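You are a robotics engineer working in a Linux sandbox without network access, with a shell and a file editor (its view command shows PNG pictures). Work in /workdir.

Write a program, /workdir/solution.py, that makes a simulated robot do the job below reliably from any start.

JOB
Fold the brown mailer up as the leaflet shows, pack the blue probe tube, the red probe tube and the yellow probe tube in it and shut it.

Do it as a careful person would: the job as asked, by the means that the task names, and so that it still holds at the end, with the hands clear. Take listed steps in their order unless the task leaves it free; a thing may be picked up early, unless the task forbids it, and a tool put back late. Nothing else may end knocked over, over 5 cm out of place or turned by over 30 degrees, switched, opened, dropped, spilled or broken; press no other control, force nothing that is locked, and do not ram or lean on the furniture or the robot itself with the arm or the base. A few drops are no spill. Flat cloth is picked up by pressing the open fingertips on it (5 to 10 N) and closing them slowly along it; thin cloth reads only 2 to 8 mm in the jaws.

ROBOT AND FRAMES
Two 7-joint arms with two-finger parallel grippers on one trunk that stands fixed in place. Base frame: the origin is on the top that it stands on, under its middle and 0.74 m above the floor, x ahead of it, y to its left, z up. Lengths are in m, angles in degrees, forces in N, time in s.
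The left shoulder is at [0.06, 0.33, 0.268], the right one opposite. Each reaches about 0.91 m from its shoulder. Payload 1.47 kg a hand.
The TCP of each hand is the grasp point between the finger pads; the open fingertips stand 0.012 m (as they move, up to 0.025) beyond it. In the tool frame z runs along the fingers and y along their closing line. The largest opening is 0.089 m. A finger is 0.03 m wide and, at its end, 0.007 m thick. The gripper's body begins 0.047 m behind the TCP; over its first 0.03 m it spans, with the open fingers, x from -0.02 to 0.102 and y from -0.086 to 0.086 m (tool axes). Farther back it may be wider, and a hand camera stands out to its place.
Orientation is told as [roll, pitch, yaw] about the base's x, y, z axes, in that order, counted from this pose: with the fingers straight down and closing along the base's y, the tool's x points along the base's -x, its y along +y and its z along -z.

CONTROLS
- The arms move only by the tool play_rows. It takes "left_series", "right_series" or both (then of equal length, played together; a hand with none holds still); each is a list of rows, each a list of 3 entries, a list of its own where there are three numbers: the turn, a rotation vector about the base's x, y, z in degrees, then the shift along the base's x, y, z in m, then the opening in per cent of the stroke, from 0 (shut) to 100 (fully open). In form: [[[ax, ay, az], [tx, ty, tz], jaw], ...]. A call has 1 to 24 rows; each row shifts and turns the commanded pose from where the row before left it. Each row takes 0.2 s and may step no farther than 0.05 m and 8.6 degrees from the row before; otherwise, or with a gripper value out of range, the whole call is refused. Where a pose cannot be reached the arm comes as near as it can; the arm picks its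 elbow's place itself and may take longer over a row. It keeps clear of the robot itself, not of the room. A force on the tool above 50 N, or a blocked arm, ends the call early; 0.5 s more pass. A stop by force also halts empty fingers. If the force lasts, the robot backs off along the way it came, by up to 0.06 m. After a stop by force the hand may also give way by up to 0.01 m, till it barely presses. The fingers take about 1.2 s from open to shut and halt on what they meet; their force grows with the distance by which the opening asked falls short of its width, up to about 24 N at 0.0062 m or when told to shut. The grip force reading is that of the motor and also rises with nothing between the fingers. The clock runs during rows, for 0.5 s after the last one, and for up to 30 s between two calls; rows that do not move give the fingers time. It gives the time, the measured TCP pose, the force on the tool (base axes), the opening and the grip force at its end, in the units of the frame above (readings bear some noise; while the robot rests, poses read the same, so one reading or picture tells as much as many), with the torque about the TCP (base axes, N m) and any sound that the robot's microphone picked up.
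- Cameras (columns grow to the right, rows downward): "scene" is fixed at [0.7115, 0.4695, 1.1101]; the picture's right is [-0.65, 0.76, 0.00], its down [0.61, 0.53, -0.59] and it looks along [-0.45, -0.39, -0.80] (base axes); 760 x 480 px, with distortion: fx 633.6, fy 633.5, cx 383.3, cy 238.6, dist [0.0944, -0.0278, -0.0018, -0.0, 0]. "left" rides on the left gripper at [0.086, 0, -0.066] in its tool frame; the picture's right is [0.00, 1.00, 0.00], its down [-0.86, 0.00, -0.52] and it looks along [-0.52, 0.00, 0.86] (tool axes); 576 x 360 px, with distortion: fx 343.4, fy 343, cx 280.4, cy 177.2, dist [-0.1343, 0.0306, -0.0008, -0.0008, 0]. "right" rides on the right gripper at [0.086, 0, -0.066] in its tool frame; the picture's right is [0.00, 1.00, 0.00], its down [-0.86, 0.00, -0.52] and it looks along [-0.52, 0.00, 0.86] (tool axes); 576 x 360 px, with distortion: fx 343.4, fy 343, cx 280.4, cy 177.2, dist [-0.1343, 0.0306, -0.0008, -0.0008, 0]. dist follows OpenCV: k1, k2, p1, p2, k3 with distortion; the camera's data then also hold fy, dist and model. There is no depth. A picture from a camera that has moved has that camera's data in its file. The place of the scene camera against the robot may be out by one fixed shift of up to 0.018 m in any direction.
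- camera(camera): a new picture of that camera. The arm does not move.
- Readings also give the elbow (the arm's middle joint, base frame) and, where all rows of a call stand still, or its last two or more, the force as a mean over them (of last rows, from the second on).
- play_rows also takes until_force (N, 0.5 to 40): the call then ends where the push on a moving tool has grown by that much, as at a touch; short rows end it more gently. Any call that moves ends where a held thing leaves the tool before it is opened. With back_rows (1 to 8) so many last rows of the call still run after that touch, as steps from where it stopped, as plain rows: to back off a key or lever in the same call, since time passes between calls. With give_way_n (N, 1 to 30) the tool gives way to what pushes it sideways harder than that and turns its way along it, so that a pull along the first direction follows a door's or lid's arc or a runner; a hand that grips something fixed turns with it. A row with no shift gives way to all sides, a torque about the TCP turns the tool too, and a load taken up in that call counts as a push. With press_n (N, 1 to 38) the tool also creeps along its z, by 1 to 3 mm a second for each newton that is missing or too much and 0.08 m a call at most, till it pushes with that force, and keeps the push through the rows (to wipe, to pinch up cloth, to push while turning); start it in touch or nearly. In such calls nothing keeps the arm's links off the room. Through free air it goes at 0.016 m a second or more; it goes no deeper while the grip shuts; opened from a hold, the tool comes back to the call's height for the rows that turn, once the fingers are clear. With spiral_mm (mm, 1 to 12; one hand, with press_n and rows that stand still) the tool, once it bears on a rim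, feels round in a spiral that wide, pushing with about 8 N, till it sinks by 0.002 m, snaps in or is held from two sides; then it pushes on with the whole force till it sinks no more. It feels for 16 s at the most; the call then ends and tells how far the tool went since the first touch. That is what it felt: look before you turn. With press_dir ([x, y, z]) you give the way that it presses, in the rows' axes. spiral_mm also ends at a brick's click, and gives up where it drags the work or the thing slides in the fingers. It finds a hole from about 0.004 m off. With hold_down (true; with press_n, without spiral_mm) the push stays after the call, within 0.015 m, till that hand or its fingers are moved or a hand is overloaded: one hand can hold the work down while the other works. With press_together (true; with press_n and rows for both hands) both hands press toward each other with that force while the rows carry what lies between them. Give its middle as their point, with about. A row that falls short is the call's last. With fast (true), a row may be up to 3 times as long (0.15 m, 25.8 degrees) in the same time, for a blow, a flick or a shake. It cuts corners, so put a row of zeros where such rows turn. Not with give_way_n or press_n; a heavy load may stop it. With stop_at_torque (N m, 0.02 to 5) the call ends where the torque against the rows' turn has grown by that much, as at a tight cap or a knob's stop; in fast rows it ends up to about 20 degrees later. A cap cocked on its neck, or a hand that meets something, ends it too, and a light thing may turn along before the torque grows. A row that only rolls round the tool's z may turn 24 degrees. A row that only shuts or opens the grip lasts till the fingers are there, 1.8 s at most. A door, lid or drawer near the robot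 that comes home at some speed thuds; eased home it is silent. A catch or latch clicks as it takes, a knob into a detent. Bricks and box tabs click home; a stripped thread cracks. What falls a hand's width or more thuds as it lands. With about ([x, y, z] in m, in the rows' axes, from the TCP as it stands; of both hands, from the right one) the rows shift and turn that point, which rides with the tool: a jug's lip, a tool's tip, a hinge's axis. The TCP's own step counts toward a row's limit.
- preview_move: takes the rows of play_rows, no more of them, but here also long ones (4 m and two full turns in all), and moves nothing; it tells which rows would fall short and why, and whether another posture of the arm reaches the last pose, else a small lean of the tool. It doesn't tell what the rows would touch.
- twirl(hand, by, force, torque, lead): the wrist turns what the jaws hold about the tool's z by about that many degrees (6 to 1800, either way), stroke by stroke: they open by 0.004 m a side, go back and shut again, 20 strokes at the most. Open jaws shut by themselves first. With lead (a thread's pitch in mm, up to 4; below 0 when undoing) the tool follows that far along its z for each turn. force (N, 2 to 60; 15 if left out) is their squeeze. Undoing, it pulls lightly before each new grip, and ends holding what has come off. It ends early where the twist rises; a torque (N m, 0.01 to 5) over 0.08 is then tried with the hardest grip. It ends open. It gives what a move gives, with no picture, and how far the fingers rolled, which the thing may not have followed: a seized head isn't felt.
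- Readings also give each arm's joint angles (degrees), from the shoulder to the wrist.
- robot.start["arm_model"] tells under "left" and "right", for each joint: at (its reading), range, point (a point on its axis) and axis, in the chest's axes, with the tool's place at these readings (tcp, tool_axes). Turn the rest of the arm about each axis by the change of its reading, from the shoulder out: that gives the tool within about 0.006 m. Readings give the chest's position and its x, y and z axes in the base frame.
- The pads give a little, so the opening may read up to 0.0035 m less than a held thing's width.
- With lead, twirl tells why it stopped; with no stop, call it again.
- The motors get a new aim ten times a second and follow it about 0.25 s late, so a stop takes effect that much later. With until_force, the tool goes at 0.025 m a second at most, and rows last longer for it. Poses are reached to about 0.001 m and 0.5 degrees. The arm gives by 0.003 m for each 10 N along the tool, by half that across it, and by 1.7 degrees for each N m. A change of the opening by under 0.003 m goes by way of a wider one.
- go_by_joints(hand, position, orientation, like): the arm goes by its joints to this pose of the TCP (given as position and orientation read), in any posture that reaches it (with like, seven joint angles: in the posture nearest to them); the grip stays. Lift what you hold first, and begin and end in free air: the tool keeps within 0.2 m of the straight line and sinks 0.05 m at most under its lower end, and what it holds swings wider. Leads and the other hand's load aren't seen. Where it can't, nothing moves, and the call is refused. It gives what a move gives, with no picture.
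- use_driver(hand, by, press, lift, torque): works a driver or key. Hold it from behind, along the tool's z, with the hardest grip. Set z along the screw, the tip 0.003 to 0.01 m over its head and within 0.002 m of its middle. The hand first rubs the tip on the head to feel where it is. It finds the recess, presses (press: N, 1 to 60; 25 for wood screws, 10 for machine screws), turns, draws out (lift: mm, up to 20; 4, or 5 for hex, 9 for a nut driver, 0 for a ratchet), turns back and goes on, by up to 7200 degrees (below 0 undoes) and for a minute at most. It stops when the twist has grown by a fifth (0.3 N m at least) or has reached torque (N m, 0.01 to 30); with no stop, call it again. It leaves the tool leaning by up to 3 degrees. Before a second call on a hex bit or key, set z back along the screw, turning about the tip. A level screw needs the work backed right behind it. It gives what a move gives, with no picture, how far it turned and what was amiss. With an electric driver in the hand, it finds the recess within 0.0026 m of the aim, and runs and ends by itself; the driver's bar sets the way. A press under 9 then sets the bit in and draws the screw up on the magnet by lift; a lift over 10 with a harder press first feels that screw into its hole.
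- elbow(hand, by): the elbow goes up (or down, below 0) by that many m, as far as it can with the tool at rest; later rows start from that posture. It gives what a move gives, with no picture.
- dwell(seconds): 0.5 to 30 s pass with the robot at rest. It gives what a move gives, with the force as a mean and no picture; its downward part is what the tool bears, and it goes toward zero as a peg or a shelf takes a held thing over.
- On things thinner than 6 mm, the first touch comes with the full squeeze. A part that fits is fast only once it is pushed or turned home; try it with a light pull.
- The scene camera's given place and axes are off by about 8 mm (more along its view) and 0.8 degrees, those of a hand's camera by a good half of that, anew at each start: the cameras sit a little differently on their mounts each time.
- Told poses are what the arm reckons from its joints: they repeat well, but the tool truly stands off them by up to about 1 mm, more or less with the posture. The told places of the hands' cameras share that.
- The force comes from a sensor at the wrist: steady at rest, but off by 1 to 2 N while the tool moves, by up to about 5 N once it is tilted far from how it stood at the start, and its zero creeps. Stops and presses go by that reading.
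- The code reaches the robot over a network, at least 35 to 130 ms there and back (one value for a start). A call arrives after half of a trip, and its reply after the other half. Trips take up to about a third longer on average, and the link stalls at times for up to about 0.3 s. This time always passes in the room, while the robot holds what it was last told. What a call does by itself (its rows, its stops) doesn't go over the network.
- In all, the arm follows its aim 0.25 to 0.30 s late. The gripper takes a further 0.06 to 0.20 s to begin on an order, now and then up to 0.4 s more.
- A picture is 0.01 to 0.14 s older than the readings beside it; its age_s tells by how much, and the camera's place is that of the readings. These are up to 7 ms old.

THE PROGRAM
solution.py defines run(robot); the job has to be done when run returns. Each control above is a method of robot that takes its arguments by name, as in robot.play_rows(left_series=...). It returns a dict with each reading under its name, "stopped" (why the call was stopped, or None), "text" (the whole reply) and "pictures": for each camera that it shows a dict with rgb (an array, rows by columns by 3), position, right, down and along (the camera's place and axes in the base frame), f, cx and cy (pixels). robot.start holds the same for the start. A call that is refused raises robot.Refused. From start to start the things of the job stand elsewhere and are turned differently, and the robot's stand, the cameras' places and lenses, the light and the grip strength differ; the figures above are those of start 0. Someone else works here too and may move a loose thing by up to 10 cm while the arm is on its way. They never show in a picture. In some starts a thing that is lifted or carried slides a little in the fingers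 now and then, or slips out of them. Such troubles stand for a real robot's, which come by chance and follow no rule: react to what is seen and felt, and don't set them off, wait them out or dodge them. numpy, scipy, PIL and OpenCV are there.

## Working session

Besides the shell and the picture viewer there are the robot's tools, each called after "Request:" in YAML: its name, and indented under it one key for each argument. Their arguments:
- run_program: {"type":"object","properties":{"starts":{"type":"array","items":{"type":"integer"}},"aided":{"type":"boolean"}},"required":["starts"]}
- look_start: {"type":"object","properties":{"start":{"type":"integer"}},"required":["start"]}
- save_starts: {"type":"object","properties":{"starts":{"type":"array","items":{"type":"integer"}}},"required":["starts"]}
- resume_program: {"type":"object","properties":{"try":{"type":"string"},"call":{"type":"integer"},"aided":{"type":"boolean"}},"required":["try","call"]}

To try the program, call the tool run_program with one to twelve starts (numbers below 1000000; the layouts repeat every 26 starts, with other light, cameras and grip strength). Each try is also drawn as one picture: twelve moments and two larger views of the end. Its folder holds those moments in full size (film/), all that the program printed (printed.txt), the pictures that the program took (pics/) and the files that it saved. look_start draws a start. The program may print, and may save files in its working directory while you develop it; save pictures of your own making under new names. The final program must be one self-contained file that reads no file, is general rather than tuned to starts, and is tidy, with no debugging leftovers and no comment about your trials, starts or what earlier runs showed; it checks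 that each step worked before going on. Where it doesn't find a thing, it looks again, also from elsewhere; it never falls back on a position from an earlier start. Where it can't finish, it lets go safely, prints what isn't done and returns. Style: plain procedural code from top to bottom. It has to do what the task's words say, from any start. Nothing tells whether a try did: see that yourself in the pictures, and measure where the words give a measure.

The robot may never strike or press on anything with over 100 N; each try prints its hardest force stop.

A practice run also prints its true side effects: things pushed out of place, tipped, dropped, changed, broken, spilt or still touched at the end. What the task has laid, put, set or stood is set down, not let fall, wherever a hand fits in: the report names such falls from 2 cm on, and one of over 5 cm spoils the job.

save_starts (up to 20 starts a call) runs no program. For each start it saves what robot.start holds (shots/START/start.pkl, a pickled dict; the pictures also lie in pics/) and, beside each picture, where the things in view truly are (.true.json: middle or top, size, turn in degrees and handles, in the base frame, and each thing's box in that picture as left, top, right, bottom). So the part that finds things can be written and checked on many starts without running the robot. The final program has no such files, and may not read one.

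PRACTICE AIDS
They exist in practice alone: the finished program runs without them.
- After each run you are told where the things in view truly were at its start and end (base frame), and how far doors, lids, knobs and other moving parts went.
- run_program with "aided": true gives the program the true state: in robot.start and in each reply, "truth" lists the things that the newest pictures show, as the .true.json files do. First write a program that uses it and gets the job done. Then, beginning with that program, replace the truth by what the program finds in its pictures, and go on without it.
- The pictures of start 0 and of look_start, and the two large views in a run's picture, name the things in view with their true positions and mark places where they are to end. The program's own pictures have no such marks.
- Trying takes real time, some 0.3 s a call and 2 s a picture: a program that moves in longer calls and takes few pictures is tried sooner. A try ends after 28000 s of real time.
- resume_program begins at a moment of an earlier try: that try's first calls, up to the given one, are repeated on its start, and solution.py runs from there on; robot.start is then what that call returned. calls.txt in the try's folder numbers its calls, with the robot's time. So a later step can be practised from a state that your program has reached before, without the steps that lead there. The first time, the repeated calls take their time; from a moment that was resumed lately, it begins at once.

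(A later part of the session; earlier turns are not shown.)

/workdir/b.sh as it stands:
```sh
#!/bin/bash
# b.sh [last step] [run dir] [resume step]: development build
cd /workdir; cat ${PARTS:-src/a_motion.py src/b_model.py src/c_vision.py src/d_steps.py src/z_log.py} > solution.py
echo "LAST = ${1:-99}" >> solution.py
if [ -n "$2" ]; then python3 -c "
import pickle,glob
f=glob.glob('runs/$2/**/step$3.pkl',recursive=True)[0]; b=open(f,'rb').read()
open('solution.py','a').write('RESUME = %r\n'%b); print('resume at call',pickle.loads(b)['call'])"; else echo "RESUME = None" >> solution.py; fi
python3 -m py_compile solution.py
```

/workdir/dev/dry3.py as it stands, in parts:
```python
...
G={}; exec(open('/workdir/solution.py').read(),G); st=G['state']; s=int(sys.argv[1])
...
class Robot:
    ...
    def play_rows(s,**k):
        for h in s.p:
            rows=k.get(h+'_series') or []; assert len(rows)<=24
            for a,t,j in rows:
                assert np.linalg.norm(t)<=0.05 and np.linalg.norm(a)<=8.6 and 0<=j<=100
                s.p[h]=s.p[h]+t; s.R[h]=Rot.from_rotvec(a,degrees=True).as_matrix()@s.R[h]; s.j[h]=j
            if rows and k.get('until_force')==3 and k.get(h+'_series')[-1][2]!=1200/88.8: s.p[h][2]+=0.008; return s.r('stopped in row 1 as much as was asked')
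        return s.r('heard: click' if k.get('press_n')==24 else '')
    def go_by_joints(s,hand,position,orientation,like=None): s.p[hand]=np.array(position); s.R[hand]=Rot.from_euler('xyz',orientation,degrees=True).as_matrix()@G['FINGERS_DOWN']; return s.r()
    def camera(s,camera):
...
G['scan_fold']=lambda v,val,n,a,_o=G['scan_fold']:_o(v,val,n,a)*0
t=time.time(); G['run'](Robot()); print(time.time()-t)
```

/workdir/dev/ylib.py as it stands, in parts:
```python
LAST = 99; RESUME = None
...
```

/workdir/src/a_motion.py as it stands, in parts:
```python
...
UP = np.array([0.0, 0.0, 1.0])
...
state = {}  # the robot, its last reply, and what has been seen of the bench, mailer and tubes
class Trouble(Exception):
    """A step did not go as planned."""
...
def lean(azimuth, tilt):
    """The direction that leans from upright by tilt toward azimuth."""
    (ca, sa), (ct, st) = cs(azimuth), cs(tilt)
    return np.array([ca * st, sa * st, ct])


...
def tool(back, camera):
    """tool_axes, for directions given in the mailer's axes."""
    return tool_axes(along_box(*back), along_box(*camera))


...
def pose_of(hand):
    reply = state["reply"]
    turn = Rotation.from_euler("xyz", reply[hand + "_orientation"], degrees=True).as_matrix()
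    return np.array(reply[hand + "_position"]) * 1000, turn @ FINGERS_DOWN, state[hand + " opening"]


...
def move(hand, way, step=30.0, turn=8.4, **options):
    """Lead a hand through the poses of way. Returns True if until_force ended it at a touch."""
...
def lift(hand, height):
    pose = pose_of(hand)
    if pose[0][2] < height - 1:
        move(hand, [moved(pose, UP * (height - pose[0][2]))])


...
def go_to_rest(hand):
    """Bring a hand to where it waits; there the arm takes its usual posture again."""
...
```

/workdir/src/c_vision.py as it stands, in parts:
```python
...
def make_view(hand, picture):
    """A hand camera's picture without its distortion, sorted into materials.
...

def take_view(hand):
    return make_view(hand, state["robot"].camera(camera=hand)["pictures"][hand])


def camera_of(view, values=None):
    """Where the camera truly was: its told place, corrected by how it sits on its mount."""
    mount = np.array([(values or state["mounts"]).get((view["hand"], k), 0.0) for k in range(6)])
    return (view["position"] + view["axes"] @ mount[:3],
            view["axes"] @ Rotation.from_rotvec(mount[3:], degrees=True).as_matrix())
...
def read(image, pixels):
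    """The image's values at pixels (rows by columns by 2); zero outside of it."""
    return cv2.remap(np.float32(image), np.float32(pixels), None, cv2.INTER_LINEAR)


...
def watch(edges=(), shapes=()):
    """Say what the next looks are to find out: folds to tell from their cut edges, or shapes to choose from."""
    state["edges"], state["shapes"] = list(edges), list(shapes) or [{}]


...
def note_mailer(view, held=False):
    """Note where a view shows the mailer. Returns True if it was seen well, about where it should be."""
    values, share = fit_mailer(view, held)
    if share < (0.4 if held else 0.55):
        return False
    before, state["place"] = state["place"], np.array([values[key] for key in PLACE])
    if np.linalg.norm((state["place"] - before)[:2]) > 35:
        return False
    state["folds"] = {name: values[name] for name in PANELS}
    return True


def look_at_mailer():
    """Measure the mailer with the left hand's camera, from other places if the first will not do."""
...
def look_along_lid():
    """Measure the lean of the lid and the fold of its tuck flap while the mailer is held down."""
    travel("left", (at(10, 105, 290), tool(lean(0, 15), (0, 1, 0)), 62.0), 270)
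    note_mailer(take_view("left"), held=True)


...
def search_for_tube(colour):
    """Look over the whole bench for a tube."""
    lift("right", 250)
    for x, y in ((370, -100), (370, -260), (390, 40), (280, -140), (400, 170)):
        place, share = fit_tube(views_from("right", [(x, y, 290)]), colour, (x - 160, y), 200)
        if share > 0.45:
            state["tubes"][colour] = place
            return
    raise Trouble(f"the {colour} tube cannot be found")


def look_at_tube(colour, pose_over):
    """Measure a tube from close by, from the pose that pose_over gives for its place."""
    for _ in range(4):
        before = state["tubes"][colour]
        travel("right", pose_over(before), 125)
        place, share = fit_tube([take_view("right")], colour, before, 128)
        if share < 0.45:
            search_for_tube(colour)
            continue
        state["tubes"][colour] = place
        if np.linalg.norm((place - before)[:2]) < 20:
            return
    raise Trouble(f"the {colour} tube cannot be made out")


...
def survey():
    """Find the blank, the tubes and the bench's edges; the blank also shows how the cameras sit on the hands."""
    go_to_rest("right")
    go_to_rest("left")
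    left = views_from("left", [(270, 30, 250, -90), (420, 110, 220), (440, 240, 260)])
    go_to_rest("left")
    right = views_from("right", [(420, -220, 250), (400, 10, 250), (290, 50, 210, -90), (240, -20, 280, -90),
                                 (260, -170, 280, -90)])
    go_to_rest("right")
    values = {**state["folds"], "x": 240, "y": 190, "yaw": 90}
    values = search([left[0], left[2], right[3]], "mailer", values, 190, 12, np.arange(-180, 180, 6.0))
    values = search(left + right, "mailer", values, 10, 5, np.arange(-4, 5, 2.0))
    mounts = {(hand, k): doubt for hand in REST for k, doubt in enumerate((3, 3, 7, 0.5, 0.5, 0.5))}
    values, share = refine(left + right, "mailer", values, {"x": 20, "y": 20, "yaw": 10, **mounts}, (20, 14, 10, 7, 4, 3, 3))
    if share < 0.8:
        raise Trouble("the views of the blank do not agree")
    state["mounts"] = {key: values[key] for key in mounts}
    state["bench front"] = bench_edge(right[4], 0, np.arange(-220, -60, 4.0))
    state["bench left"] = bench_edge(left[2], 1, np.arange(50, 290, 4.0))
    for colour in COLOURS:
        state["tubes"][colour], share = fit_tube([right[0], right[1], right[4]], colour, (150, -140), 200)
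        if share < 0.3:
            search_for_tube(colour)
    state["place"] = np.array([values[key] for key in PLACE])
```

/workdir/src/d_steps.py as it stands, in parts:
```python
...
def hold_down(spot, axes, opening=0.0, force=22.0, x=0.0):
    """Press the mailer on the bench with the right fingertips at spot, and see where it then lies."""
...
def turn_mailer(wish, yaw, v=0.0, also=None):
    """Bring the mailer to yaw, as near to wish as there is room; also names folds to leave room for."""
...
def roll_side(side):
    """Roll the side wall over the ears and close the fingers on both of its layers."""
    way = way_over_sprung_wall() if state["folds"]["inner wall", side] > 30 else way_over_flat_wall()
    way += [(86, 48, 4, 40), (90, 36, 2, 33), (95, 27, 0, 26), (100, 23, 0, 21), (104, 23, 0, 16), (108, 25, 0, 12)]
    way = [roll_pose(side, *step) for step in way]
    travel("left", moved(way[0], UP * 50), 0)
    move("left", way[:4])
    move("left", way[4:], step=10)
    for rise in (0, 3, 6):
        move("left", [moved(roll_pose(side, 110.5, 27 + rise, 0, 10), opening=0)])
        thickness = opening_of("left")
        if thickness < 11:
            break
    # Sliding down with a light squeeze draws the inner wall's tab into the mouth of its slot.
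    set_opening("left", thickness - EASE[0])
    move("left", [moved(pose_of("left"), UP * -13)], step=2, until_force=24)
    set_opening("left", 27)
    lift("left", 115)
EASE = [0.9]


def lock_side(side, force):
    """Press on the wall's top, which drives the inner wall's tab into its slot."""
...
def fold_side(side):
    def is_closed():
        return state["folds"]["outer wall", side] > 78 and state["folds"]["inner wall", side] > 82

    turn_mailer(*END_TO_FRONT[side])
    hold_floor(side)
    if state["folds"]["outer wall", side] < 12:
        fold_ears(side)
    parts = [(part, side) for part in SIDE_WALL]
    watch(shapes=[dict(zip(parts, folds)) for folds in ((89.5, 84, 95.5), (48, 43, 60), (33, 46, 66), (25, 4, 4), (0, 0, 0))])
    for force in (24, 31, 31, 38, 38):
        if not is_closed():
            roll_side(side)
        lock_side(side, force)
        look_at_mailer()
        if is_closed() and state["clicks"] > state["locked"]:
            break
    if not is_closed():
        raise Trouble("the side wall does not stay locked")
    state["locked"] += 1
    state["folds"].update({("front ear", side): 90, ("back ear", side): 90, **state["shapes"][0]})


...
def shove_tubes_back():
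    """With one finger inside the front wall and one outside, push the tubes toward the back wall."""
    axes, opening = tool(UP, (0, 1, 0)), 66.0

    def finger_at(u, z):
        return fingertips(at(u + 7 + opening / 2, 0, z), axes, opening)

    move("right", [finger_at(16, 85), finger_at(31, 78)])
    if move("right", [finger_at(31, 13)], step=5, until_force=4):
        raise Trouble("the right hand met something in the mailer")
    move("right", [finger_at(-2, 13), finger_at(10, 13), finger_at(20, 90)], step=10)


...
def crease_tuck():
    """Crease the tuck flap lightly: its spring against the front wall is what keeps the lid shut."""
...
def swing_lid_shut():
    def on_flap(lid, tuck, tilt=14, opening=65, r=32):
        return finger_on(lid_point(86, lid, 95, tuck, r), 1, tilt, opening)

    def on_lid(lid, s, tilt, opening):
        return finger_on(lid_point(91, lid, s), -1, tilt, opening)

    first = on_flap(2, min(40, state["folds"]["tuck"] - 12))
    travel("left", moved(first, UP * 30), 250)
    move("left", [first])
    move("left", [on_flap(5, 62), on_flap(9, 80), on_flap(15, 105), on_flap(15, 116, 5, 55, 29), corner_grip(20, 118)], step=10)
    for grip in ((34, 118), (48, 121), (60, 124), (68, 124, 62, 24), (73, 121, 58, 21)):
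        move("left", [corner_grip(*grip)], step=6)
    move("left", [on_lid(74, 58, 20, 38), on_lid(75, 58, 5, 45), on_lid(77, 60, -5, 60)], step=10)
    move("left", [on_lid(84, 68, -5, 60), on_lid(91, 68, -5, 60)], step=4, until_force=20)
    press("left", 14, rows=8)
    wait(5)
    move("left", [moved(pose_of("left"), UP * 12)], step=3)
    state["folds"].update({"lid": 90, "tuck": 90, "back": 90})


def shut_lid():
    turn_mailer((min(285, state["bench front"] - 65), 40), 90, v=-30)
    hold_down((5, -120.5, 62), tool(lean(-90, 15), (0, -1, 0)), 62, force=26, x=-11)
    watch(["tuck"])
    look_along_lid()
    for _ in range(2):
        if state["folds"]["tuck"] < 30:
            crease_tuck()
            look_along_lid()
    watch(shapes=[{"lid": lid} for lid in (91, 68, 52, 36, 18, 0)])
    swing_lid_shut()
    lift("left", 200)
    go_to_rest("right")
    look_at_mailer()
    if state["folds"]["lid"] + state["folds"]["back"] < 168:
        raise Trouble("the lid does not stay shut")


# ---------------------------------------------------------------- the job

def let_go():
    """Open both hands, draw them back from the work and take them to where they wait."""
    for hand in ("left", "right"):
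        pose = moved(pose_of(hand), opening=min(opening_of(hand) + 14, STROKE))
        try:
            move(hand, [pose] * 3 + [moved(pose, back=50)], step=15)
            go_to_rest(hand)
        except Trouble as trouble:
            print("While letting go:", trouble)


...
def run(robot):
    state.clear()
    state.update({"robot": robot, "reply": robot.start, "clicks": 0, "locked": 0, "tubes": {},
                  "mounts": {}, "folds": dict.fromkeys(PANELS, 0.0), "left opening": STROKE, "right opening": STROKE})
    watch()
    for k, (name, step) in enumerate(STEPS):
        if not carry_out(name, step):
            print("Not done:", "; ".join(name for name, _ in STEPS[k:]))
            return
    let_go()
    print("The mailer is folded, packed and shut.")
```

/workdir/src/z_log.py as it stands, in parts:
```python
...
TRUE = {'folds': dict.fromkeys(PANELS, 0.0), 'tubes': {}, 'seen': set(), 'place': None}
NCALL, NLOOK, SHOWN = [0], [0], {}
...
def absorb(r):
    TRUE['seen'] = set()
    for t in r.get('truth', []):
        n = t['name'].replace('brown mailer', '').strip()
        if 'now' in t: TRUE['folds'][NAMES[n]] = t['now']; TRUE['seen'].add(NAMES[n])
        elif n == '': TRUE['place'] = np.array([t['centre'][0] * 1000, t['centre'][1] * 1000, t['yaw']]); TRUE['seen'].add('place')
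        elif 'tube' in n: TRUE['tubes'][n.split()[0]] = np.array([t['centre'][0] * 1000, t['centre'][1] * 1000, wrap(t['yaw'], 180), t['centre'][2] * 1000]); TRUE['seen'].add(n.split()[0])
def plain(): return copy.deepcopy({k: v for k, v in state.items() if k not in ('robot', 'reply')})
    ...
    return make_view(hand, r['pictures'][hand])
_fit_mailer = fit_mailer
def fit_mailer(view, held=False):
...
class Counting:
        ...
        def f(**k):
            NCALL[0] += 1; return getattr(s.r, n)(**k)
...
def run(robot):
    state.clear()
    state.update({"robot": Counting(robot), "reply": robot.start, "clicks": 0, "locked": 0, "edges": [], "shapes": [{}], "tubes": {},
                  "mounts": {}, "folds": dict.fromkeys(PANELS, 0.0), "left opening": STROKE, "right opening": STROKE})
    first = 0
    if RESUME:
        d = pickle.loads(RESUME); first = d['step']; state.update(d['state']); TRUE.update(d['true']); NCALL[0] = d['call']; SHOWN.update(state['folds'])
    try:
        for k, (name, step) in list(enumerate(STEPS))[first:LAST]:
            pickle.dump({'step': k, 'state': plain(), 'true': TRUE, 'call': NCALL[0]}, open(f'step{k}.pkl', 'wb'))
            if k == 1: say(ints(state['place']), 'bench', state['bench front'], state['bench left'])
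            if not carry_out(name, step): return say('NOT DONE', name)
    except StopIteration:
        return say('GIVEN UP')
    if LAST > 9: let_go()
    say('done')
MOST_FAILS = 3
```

```bash
cd /workdir; cat > dev/ed.py <<'EOF'
def edit(path):
    global s,P
    P='/workdir/'+path; s=open(P).read()
def rep(a,b,n=1):
    global s
    assert s.count(a)==n,(a,s.count(a)); s=s.replace(a,b); open(P,'w').write(s)
def between(a,b,new):
    global s
    i=s.index(a); j=s.index(b,i); s=s[:i]+new+s[j:]; open(P,'w').write(s)
EOF
python3 - <<'EOF'
import sys; sys.path.insert(0,'dev')
from ed import *
edit('src/d_steps.py')
rep('EASE = [0.9]\n','')
rep('thickness - EASE[0]','thickness - 1.8')
rep('step=2, until_force=24)','step=2, until_force=28)')
rep('for force in (24, 31, 31, 38, 38):','for force in (31, 31, 38, 38):')
rep('''    if move("right", [finger_at(31, 13)], step=5, until_force=4):
        raise Trouble("the right hand met something in the mailer")
    move("right", [finger_at(-2, 13), finger_at(10, 13), finger_at(20, 90)], step=10)
''','''    if move("right", [finger_at(31, 13)], step=5, until_force=4) and pose_of("right")[0][2] > finger_at(31, 18)[0][2]:
        raise Trouble("the right hand met something in the mailer")
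    move("right", [finger_at(-4.5, 13), finger_at(10, 13), finger_at(20, 90)], step=10)
''')
between('def shut_lid','# ---------------------------------------------------------------- the job','''def lid_is_shut():
    return state["folds"]["lid"] + state["folds"]["back"] > 168


def shut_lid():
    if not lid_is_shut():
        turn_mailer((min(285, state["bench front"] - 65), 40), 90, v=-30)
        hold_down((5, -120.5, 62), tool(lean(-90, 15), (0, -1, 0)), 62, force=26, x=-11)
        watch(["tuck"])
        look_along_lid()
        for _ in range(2):
            if state["folds"]["tuck"] < 30:
                crease_tuck()
                look_along_lid()
        watch(shapes=[{"lid": lid} for lid in (91, 68, 52, 36, 18, 0)])
        swing_lid_shut()
        lift("left", 200)
        look_at_mailer()
    if not lid_is_shut():
        raise Trouble("the lid does not stay shut")
    if pose_of("right")[0][2] < 150:
        # The side wall that was locked first only seats fully once the other walls stand square.
        lock_side(1, 31)
    go_to_rest("right")
    look_at_mailer()
    if not lid_is_shut():
        raise Trouble("the lid has sprung open again")
    go_to_rest("left")


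''')
rep('''    let_go()
    print("The mailer''','''    print("The mailer''')
rep('''    state["folds"].update({"lid": 90, "tuck": 90, "back": 90})''','''    state["folds"].update({"tuck": 90, "back": 90})''')
edit('src/c_vision.py')
rep('(0.4 if held else 0.55)','(0.25 if held else 0.55)')
rep('if share < 0.45:','if share < 0.38:')
rep('if share > 0.45:','if share > 0.38:')
rep('if share < 0.3:','if share < 0.25:')
edit('src/z_log.py')
rep("    if LAST > 9: let_go()\n","")
between('def take_view(hand):','_fit_mailer =','''def take_view(hand):
    r = state['robot'].camera(camera=hand); absorb(r); NLOOK[0] += 1
    pickle.dump({'pics': [(hand, r['pictures'][hand])], 'prior': plain(), 'call': NCALL[0], 'true': TRUE, 'by': [f.name for f in traceback.extract_stack()[-5:-1]]}, open(f'look{NLOOK[0]:03d}.pkl', 'wb'))
    return make_view(hand, r['pictures'][hand])
LOG = open('log.txt', 'w', buffering=1); _print = print
def say(*a): _print('%3.0f c%d' % (state['reply']['time_s'], NCALL[0]), *a, file=LOG)
def print(*a, **k): _print(*a, **k, file=LOG); ('L_position' in str(a[0])) or _print(*a, **k)
''')
rep("    say('done')","    print('done')")
rep("return say('NOT DONE', name)","return print('NOT DONE', name)")
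rep("return say('GIVEN UP')","return print('GIVEN UP')")
rep("MOST_FAILS = 3","MOST_FAILS = 6")
EOF
./b.sh; cd dev; sed -i "s/k.get('press_n')==24/k.get('press_n')==31/" dry3.py; cat >> dry3.py <<'EOF'
EOF
python3 - <<'EOF'
s=open('dry3.py').read()
s=s.replace("t=time.time(); G['run']","""_r,_w=G['roll_side'],G['swing_lid_shut']
def r(side): _r(side); st['folds'].update(st['shapes'][0])
def w(): _w(); st['folds']['lid']=91
G['roll_side'],G['swing_lid_shut']=r,w
t=time.time(); G['run']""")
open('dry3.py','w').write(s)
EOF
python3 dry3.py 21; tail -3 /tmp/dry/log.txt
```

```text
done
25.217504739761353
  0 c297 L37 288,46,91 back=88 lid=92 tuck=90
  0 c301 heard: click 31
done
```

Request:
run_program:
  starts: [53,55,56,58,60,61,62,64,65,66,68,69]

```text
start 53: the program ran to its end; ended at 635 s after 304 calls; force stops 0; side effects: none; picture: runs/055_start53/film.png
truly, at the start (base frame, m): brown mailer middle [0.317, 0.208, 0.002], turned 91.0 degrees; blue probe tube middle [0.21, -0.09, 0.009], turned 161.0 degrees; brown mailer inside top [0.313, 0.208, 0.003], turned 91.0 degrees; red probe tube middle [0.244, -0.163, 0.009], turned -177.0 degrees; yellow probe tube middle [0.109, -0.205, 0.009], turned 178.0 degrees; brown mailer front wall middle [0.396, 0.21, 0.002], turned to -0.0 degrees (shut 90.0, open 0.0); brown mailer left front ear middle [0.397, 0.073, 0.002], turned to -0.0 degrees (shut 90.0, open 0.0); brown mailer left outer wall middle [0.321, 0.059, 0.002], turned to -0.0 degrees (shut 90.0, open 0.0); brown mailer right front ear middle [0.391, 0.347, 0.002], turned to -0.0 degrees (shut 90.0, open 0.0); brown mailer left inner wall middle [0.322, -0.006, 0.002], turned to 0.0 degrees (shut 90.0, open 0.0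); brown mailer back wall middle [0.239, 0.206, 0.002], turned to -0.0 degrees (shut 90.0, open 0.0); brown mailer left wall top middle [0.321, 0.026, 0.002], turned to 0.0 degrees (shut 90.0, open 0.0); brown mailer right outer wall middle [0.314, 0.357, 0.002], turned to -0.0 degrees (shut 90.0, open 0.0); brown mailer left back ear middle [0.243, 0.069, 0.002], turned to 0.0 degrees (shut 90.0, open 0.0); brown mailer right wall top middle [0.313, 0.39, 0.002], turned to 0.0 degrees (shut 90.0, open 0.0); brown mailer right back ear middle [0.237, 0.344, 0.002], turned to 0.0 degrees (shut 90.0, open 0.0)
truly, at the end (base frame, m): brown mailer middle [0.285, 0.048, 0.002], turned 90.0 degrees; brown mailer left wall top middle [0.286, -0.068, 0.061], turned to 86.7 degrees (shut 90.0, open 0.0); brown mailer left front ear middle [0.314, -0.068, 0.03], turned to 89.4 degrees (shut 90.0, open 0.0); brown mailer left outer wall middle [0.286, -0.072, 0.031], turned to 89.5 degrees (shut 90.0, open 0.0); brown mailer left lid wing middle [0.285, -0.06, 0.037], turned to 91.8 degrees (shut 90.0, open 0.0); brown mailer left inner wall middle [0.286, -0.065, 0.032], turned to 92.5 degrees (shut 90.0, open 0.0); brown mailer lid middle [0.285, 0.048, 0.058], turned to 91.3 degrees (shut 90.0, open 0.0); brown mailer right wall top middle [0.285, 0.164, 0.06], turned to 93.3 degrees (shut 90.0, open 0.0); brown mailer front wall middle [0.335, 0.048, 0.031], turned to 89.0 degrees (shut 90.0, open 0.0); brown mailer tuck flap middle [0.332, 0.048, 0.03], turned to 88.2 degrees (shut 90.0, open 0.0); brown mailer right outer wall middle [0.285, 0.167, 0.031], turned to 89.5 degrees (shut 90.0, open 0.0); brown mailer right inner wall middle [0.285, 0.16, 0.031], turned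 to 86.0 degrees (shut 90.0, open 0.0); brown mailer back wall middle [0.237, 0.048, 0.031], turned to 91.3 degrees (shut 90.0, open 0.0)
truly, parts that move: brown mailer front wall turns from 90 (shut) to 0 (open) degrees: -0 at the start, -0 to 139.6 on the way, 89 at the end; brown mailer left front ear turns from 90 (shut) to 0 (open) degrees: -0 at the start, -9.9 to 140.5 on the way, 89.4 at the end; brown mailer left outer wall turns from 90 (shut) to 0 (open) degrees: -0 at the start, -0 to 90.5 on the way, 89.5 at the end; brown mailer right front ear turns from 90 (shut) to 0 (open) degrees: -0 at the start, -9.9 to 162.8 on the way, 89.4 at the end; brown mailer left inner wall turns from 90 (shut) to 0 (open) degrees: 0 at the start, 0 to 109.8 on the way, 92.5 at the end; brown mailer back wall turns from 90 (shut) to 0 (open) degrees: -0 at the start, -0 to 142.2 on the way, 91.3 at the end; brown mailer left wall top turns from 90 (shut) to 0 (open) degrees: 0 at the start, 0 to 88.5 on the way, 86.7 at the end; brown mailer right outer wall turns from 90 (shut) to 0 (open) degrees: -0 at the start, -0.2 to 90.4 on the way, 89.5 at the end
done

start 55: the program ran to its end; ended at 741 s after 362 calls; force stops 0; side effects: none; picture: runs/055_start55/film.png
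truly, at the start (base frame, m): brown mailer middle [0.235, 0.157, 0.002], turned 95.0 degrees; blue probe tube middle [0.075, -0.072, 0.009], turned 179.0 degrees; brown mailer inside top [0.231, 0.157, 0.003], turned 95.0 degrees; red probe tube middle [0.234, -0.173, 0.009], turned -155.0 degrees; yellow probe tube middle [0.205, -0.264, 0.009], turned -174.0 degrees; brown mailer left inner wall middle [0.256, -0.056, 0.002], turned to 0.0 degrees (shut 90.0, open 0.0); brown mailer left front ear middle [0.325, 0.028, 0.002], turned to -0.0 degrees (shut 90.0, open 0.0); brown mailer left wall top middle [0.253, -0.024, 0.002], turned to -0.0 degrees (shut 90.0, open 0.0); brown mailer front wall middle [0.313, 0.165, 0.002], turned to 0.0 degrees (shut 90.0, open 0.0); brown mailer left outer wall middle [0.25, 0.009, 0.002], turned to -0.0 degrees (shut 90.0, open 0.0); brown mailer right front ear middle [0.299, 0.301, 0.002], turned to -0.0 degrees (shut 90.0, open 0.0); brown mailer right outer wall middle [0.221, 0.305, 0.002], turned to -0.0 degrees (shut 90.0, open 0.0); brown mailer back wall middle [0.157, 0.15, 0.002], turned to -0.0 degrees (shut 90.0, open 0.0); brown mailer left back ear middle [0.172, 0.013, 0.002], turned to 0.0 degrees (shut 90.0, open 0.0); brown mailer right wall top middle [0.218, 0.338, 0.002], turned to -0.0 degrees (shut 90.0, open 0.0); brown mailer right back ear middle [0.146, 0.286, 0.002], turned to 0.0 degrees (shut 90.0, open 0.0)
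truly, at the end (base frame, m): brown mailer middle [0.286, 0.051, 0.002], turned 90.0 degrees; brown mailer left wall top middle [0.287, -0.065, 0.061], turned to 86.7 degrees (shut 90.0, open 0.0); brown mailer left front ear middle [0.315, -0.065, 0.03], turned to 89.4 degrees (shut 90.0, open 0.0); brown mailer left outer wall middle [0.287, -0.069, 0.031], turned to 89.5 degrees (shut 90.0, open 0.0); brown mailer left inner wall middle [0.287, -0.061, 0.032], turned to 92.6 degrees (shut 90.0, open 0.0); brown mailer left lid wing middle [0.286, -0.056, 0.037], turned to 93.0 degrees (shut 90.0, open 0.0); brown mailer right wall top middle [0.286, 0.167, 0.06], turned to 93.4 degrees (shut 90.0, open 0.0); brown mailer lid middle [0.286, 0.051, 0.058], turned to 91.2 degrees (shut 90.0, open 0.0); brown mailer front wall middle [0.336, 0.051, 0.031], turned to 89.0 degrees (shut 90.0, open 0.0); brown mailer tuck flap middle [0.333, 0.051, 0.03], turned to 88.3 degrees (shut 90.0, open 0.0); brown mailer right lid wing middle [0.284, 0.159, 0.037], turned to 89.0 degrees (shut 90.0, open 0.0); brown mailer right outer wall middle [0.286, 0.171, 0.031], turned to 89.5 degrees (shut 90.0, open 0.0); brown mailer right inner wall middle [0.286, 0.163, 0.031], turned to 85.9 degrees (shut 90.0, open 0.0); brown mailer back wall middle [0.238, 0.051, 0.031], turned to 91.3 degrees (shut 90.0, open 0.0)
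truly, parts that move: brown mailer left inner wall turns from 90 (shut) to 0 (open) degrees: 0 at the start, 0 to 110.3 on the way, 92.6 at the end; brown mailer left front ear turns from 90 (shut) to 0 (open) degrees: -0 at the start, -11 to 140.9 on the way, 89.4 at the end; brown mailer left wall top turns from 90 (shut) to 0 (open) degrees: -0 at the start, -0 to 88.5 on the way, 86.7 at the end; brown mailer front wall turns from 90 (shut) to 0 (open) degrees: 0 at the start, 0 to 140.1 on the way, 89 at the end; brown mailer left outer wall turns from 90 (shut) to 0 (open) degrees: -0 at the start, -0 to 90.4 on the way, 89.5 at the end; brown mailer right front ear turns from 90 (shut) to 0 (open) degrees: -0 at the start, -11 to 161.8 on the way, 89.4 at the end; brown mailer right outer wall turns from 90 (shut) to 0 (open) degrees: -0 at the start, -0.2 to 90.5 on the way, 89.5 at the end; brown mailer back wall turns from 90 (shut) to 0 (open) degrees: -0 at the start, -0.1 to 142.2 on the way, 91.3 at the end
While folding the front wall: the front wall does not stay up.
done

start 56: the program ran to its end; ended at 751 s after 374 calls; force stops 1, the hardest at 50 N; side effects: none; picture: runs/055_start56/film.png
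truly, at the start (base frame, m): brown mailer middle [0.184, 0.163, 0.002], turned 89.0 degrees; blue probe tube middle [0.136, -0.116, 0.009], turned 162.0 degrees; brown mailer inside top [0.18, 0.163, 0.003], turned 89.0 degrees; red probe tube middle [0.109, -0.197, 0.009], turned 180.0 degrees; yellow probe tube middle [0.152, -0.24, 0.009], turned -177.0 degrees; brown mailer front wall middle [0.263, 0.161, 0.002], turned to 0.0 degrees (shut 90.0, open 0.0); brown mailer left front ear middle [0.258, 0.024, 0.002], turned to -0.0 degrees (shut 90.0, open 0.0); brown mailer right front ear middle [0.265, 0.298, 0.002], turned to -0.0 degrees (shut 90.0, open 0.0); brown mailer left outer wall middle [0.181, 0.014, 0.002], turned to -0.0 degrees (shut 90.0, open 0.0); brown mailer right outer wall middle [0.188, 0.312, 0.002], turned to -0.0 degrees (shut 90.0, open 0.0); brown mailer left wall top middle [0.18, -0.019, 0.002], turned to -0.0 degrees (shut 90.0, open 0.0); brown mailer right wall top middle [0.189, 0.345, 0.002], turned to -0.0 degrees (shut 90.0, open 0.0); brown mailer left inner wall middle [0.179, -0.051, 0.002], turned to 0.0 degrees (shut 90.0, open 0.0); brown mailer back wall middle [0.106, 0.165, 0.002], turned to -0.0 degrees (shut 90.0, open 0.0); brown mailer right inner wall middle [0.19, 0.377, 0.002], turned to 0.0 degrees (shut 90.0, open 0.0); brown mailer left back ear middle [0.104, 0.028, 0.002], turned to 0.0 degrees (shut 90.0, open 0.0)
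truly, at the end (base frame, m): brown mailer middle [0.285, 0.059, 0.002], turned 92.0 degrees; brown mailer left wall top middle [0.289, -0.057, 0.061], turned to 84.8 degrees (shut 90.0, open 0.0); brown mailer left front ear middle [0.317, -0.057, 0.03], turned to 89.4 degrees (shut 90.0, open 0.0); brown mailer left outer wall middle [0.289, -0.061, 0.031], turned to 89.5 degrees (shut 90.0, open 0.0); brown mailer left lid wing middle [0.287, -0.048, 0.038], turned to 92.9 degrees (shut 90.0, open 0.0); brown mailer left inner wall middle [0.288, -0.054, 0.032], turned to 94.4 degrees (shut 90.0, open 0.0); brown mailer right wall top middle [0.281, 0.175, 0.06], turned to 94.3 degrees (shut 90.0, open 0.0); brown mailer lid middle [0.285, 0.059, 0.059], turned to 90.6 degrees (shut 90.0, open 0.0); brown mailer front wall middle [0.334, 0.06, 0.031], turned to 89.0 degrees (shut 90.0, open 0.0); brown mailer tuck flap middle [0.331, 0.06, 0.031], turned to 89.0 degrees (shut 90.0, open 0.0); brown mailer right lid wing middle [0.281, 0.167, 0.038], turned to 88.9 degrees (shut 90.0, open 0.0); brown mailer right outer wall middle [0.281, 0.178, 0.031], turned to 89.6 degrees (shut 90.0, open 0.0); brown mailer right inner wall middle [0.281, 0.171, 0.031], turned to 85.0 degrees (shut 90.0, open 0.0); brown mailer back wall middle [0.237, 0.057, 0.031], turned to 91.3 degrees (shut 90.0, open 0.0)
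truly, parts that move: brown mailer front wall turns from 90 (shut) to 0 (open) degrees: 0 at the start, 0 to 139.7 on the way, 89 at the end; brown mailer left front ear turns from 90 (shut) to 0 (open) degrees: -0 at the start, -10.1 to 137 on the way, 89.4 at the end; brown mailer right front ear turns from 90 (shut) to 0 (open) degrees: -0 at the start, -10.1 to 163.5 on the way, 89.4 at the end; brown mailer left outer wall turns from 90 (shut) to 0 (open) degrees: -0 at the start, -0 to 90.5 on the way, 89.5 at the end; brown mailer right outer wall turns from 90 (shut) to 0 (open) degrees: -0 at the start, -0.2 to 90 on the way, 89.6 at the end; brown mailer left wall top turns from 90 (shut) to 0 (open) degrees: -0 at the start, -0 to 85.9 on the way, 84.8 at the end; brown mailer right wall top turns from 90 (shut) to 0 (open) degrees: -0 at the start, -0 to 94.9 on the way, 94.3 at the end; brown mailer left inner wall turns from 90 (shut) to 0 (open) degrees: 0 at the start, 0 to 111.1 on the way, 94.4 at the end
While folding the front wall: the right hand stopped in row 4 (right hand): the force on the tool passed its limit at 50 N (the readings are from after the stop); the commanded pose is now the measured one.
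While packing the tubes: the right hand came down on something beside the tube.
done

start 58: the program ran to its end; ended at 666 s after 326 calls; force stops 1, the hardest at 52 N; side effects: none; picture: runs/055_start58/film.png
truly, at the start (base frame, m): brown mailer middle [0.256, 0.165, 0.002], turned 122.0 degrees; blue probe tube middle [0.174, -0.09, 0.009], turned -172.0 degrees; brown mailer inside top [0.253, 0.163, 0.003], turned 122.0 degrees; red probe tube middle [0.253, -0.156, 0.009], turned -170.0 degrees; yellow probe tube middle [0.256, -0.253, 0.009], turned -162.0 degrees; brown mailer left inner wall middle [0.369, -0.017, 0.002], turned to -0.0 degrees (shut 90.0, open 0.0); brown mailer front wall middle [0.323, 0.206, 0.002], turned to 0.0 degrees (shut 90.0, open 0.0); brown mailer left wall top middle [0.352, 0.011, 0.002], turned to -0.0 degrees (shut 90.0, open 0.0); brown mailer left front ear middle [0.394, 0.089, 0.002], turned to -0.0 degrees (shut 90.0, open 0.0); brown mailer left outer wall middle [0.335, 0.038, 0.002], turned to -0.0 degrees (shut 90.0, open 0.0); brown mailer left back ear middle [0.263, 0.008, 0.002], turned to 0.0 degrees (shut 90.0, open 0.0); brown mailer right front ear middle [0.25, 0.322, 0.002], turned to -0.0 degrees (shut 90.0, open 0.0); brown mailer left lid wing middle [0.192, -0.026, 0.002], turned to 0.0 degrees (shut 90.0, open 0.0); brown mailer back wall middle [0.189, 0.124, 0.002], turned to -0.0 degrees (shut 90.0, open 0.0); brown mailer right outer wall middle [0.178, 0.292, 0.002], turned to -0.0 degrees (shut 90.0, open 0.0); brown mailer right wall top middle [0.161, 0.32, 0.002], turned to -0.0 degrees (shut 90.0, open 0.0)
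truly, at the end (base frame, m): brown mailer middle [0.287, 0.049, 0.002], turned 90.0 degrees; brown mailer left wall top middle [0.288, -0.068, 0.061], turned to 88.4 degrees (shut 90.0, open 0.0); brown mailer left front ear middle [0.317, -0.067, 0.031], turned to 89.4 degrees (shut 90.0, open 0.0); brown mailer left outer wall middle [0.288, -0.071, 0.031], turned to 89.5 degrees (shut 90.0, open 0.0); brown mailer left lid wing middle [0.287, -0.059, 0.037], turned to 92.4 degrees (shut 90.0, open 0.0); brown mailer left inner wall middle [0.288, -0.064, 0.032], turned to 90.9 degrees (shut 90.0, open 0.0); brown mailer right wall top middle [0.287, 0.165, 0.06], turned to 93.8 degrees (shut 90.0, open 0.0); brown mailer lid middle [0.287, 0.049, 0.059], turned to 91.1 degrees (shut 90.0, open 0.0); brown mailer front wall middle [0.338, 0.049, 0.031], turned to 86.3 degrees (shut 90.0, open 0.0); brown mailer tuck flap middle [0.334, 0.049, 0.03], turned to 88.3 degrees (shut 90.0, open 0.0); brown mailer right outer wall middle [0.287, 0.168, 0.031], turned to 89.5 degrees (shut 90.0, open 0.0); brown mailer right inner wall middle [0.287, 0.161, 0.031], turned to 85.5 degrees (shut 90.0, open 0.0); brown mailer back wall middle [0.239, 0.048, 0.031], turned to 91.3 degrees (shut 90.0, open 0.0)
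truly, parts that move: brown mailer left inner wall turns from 90 (shut) to 0 (open) degrees: -0 at the start, -0 to 110.8 on the way, 90.9 at the end; brown mailer front wall turns from 90 (shut) to 0 (open) degrees: 0 at the start, 0 to 142.4 on the way, 86.3 at the end; brown mailer left wall top turns from 90 (shut) to 0 (open) degrees: -0 at the start, -0 to 89.7 on the way, 88.4 at the end; brown mailer left front ear turns from 90 (shut) to 0 (open) degrees: -0 at the start, -16.5 to 140.1 on the way, 89.4 at the end; brown mailer left outer wall turns from 90 (shut) to 0 (open) degrees: -0 at the start, -0 to 90.4 on the way, 89.5 at the end; brown mailer left back ear turns from 90 (shut) to 0 (open) degrees: 0 at the start, -12.9 to 149.7 on the way, 89.4 at the end; brown mailer right front ear turns from 90 (shut) to 0 (open) degrees: -0 at the start, -16.5 to 160.8 on the way, 89.4 at the end; brown mailer left lid wing turns from 90 (shut) to 0 (open) degrees: 0 at the start, 0 to 162.7 on the way, 92.4 at the end
While folding the front wall: the left hand stopped in row 3 (left hand): the force on the tool passed its limit at 52 N (the readings are from after the stop); the commanded pose is now the measured one.
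done

start 60: the program ran to its end; ended at 643 s after 315 calls; force stops 0; side effects: none; picture: runs/055_start60/film.png
truly, at the start (base frame, m): brown mailer middle [0.243, 0.173, 0.002], turned 65.0 degrees; blue probe tube middle [0.22, -0.078, 0.009], turned -154.0 degrees; brown mailer inside top [0.239, 0.175, 0.003], turned 65.0 degrees; red probe tube middle [0.209, -0.163, 0.009], turned 179.0 degrees; yellow probe tube middle [0.251, -0.243, 0.009], turned -165.0 degrees; brown mailer front wall middle [0.314, 0.141, 0.002], turned to 0.0 degrees (shut 90.0, open 0.0); brown mailer right front ear middle [0.37, 0.266, 0.002], turned to -0.0 degrees (shut 90.0, open 0.0); brown mailer right outer wall middle [0.305, 0.309, 0.002], turned to -0.0 degrees (shut 90.0, open 0.0); brown mailer right wall top middle [0.319, 0.339, 0.002], turned to -0.0 degrees (shut 90.0, open 0.0); brown mailer left front ear middle [0.255, 0.017, 0.002], turned to -0.0 degrees (shut 90.0, open 0.0); brown mailer right inner wall middle [0.333, 0.368, 0.002], turned to 0.0 degrees (shut 90.0, open 0.0); brown mailer back wall middle [0.171, 0.206, 0.002], turned to -0.0 degrees (shut 90.0, open 0.0); brown mailer right back ear middle [0.231, 0.33, 0.002], turned to 0.0 degrees (shut 90.0, open 0.0); brown mailer left outer wall middle [0.18, 0.038, 0.002], turned to -0.0 degrees (shut 90.0, open 0.0); brown mailer left inner wall middle [0.153, -0.021, 0.002], turned to 0.0 degrees (shut 90.0, open 0.0); brown mailer left wall top middle [0.167, 0.008, 0.002], turned to -0.0 degrees (shut 90.0, open 0.0)
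truly, at the end (base frame, m): brown mailer middle [0.287, 0.049, 0.002], turned 90.0 degrees; brown mailer left wall top middle [0.287, -0.067, 0.061], turned to 87.3 degrees (shut 90.0, open 0.0); brown mailer left front ear middle [0.316, -0.067, 0.03], turned to 89.4 degrees (shut 90.0, open 0.0); brown mailer left outer wall middle [0.287, -0.07, 0.031], turned to 89.5 degrees (shut 90.0, open 0.0); brown mailer left inner wall middle [0.287, -0.063, 0.032], turned to 92.0 degrees (shut 90.0, open 0.0); brown mailer left lid wing middle [0.286, -0.057, 0.037], turned to 93.4 degrees (shut 90.0, open 0.0); brown mailer right wall top middle [0.287, 0.165, 0.06], turned to 93.5 degrees (shut 90.0, open 0.0); brown mailer lid middle [0.287, 0.049, 0.058], turned to 91.3 degrees (shut 90.0, open 0.0); brown mailer front wall middle [0.337, 0.049, 0.031], turned to 89.0 degrees (shut 90.0, open 0.0); brown mailer tuck flap middle [0.334, 0.049, 0.03], turned to 88.2 degrees (shut 90.0, open 0.0); brown mailer right outer wall middle [0.287, 0.169, 0.031], turned to 89.5 degrees (shut 90.0, open 0.0); brown mailer right inner wall middle [0.287, 0.162, 0.031], turned to 85.8 degrees (shut 90.0, open 0.0); brown mailer back wall middle [0.239, 0.049, 0.031], turned to 91.3 degrees (shut 90.0, open 0.0)
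truly, parts that move: brown mailer front wall turns from 90 (shut) to 0 (open) degrees: 0 at the start, 0 to 139.2 on the way, 89 at the end; brown mailer right front ear turns from 90 (shut) to 0 (open) degrees: -0 at the start, -9 to 159.7 on the way, 89.5 at the end; brown mailer right outer wall turns from 90 (shut) to 0 (open) degrees: -0 at the start, -0.2 to 90.4 on the way, 89.5 at the end; brown mailer right wall top turns from 90 (shut) to 0 (open) degrees: -0 at the start, -0 to 94.3 on the way, 93.5 at the end; brown mailer left front ear turns from 90 (shut) to 0 (open) degrees: -0 at the start, -9 to 139.3 on the way, 89.4 at the end; brown mailer right inner wall turns from 90 (shut) to 0 (open) degrees: 0 at the start, 0 to 110.8 on the way, 85.8 at the end; brown mailer back wall turns from 90 (shut) to 0 (open) degrees: -0 at the start, -0.1 to 142 on the way, 91.3 at the end; brown mailer right back ear turns from 90 (shut) to 0 (open) degrees: 0 at the start, -12.4 to 151.9 on the way, 89.4 at the end
done

start 61: the program ran to its end; ended at 694 s after 344 calls; force stops 0; side effects: none; picture: runs/055_start61/film.png
truly, at the start (base frame, m): brown mailer middle [0.222, 0.214, 0.002], turned 100.0 degrees; blue probe tube middle [0.168, -0.084, 0.009], turned -167.0 degrees; red probe tube middle [0.136, -0.161, 0.009], turned 180.0 degrees; yellow probe tube middle [0.179, -0.237, 0.009], turned -170.0 degrees; brown mailer front wall middle [0.3, 0.227, 0.002], turned to 0.0 degrees (shut 90.0, open 0.0); brown mailer left front ear middle [0.322, 0.092, 0.002], turned to -0.0 degrees (shut 90.0, open 0.0); brown mailer left inner wall middle [0.259, 0.003, 0.002], turned to 0.0 degrees (shut 90.0, open 0.0);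 brown mailer right front ear middle [0.275, 0.362, 0.002], turned to -0.0 degrees (shut 90.0, open 0.0); brown mailer left outer wall middle [0.248, 0.067, 0.002], turned to -0.0 degrees (shut 90.0, open 0.0); brown mailer left wall top middle [0.253, 0.035, 0.002], turned to -0.0 degrees (shut 90.0, open 0.0); brown mailer back wall middle [0.145, 0.2, 0.002], turned to -0.0 degrees (shut 90.0, open 0.0); brown mailer left back ear middle [0.17, 0.065, 0.002], turned to 0.0 degrees (shut 90.0, open 0.0); brown mailer right inner wall middle [0.186, 0.425, 0.002], turned to 0.0 degrees (shut 90.0, open 0.0)
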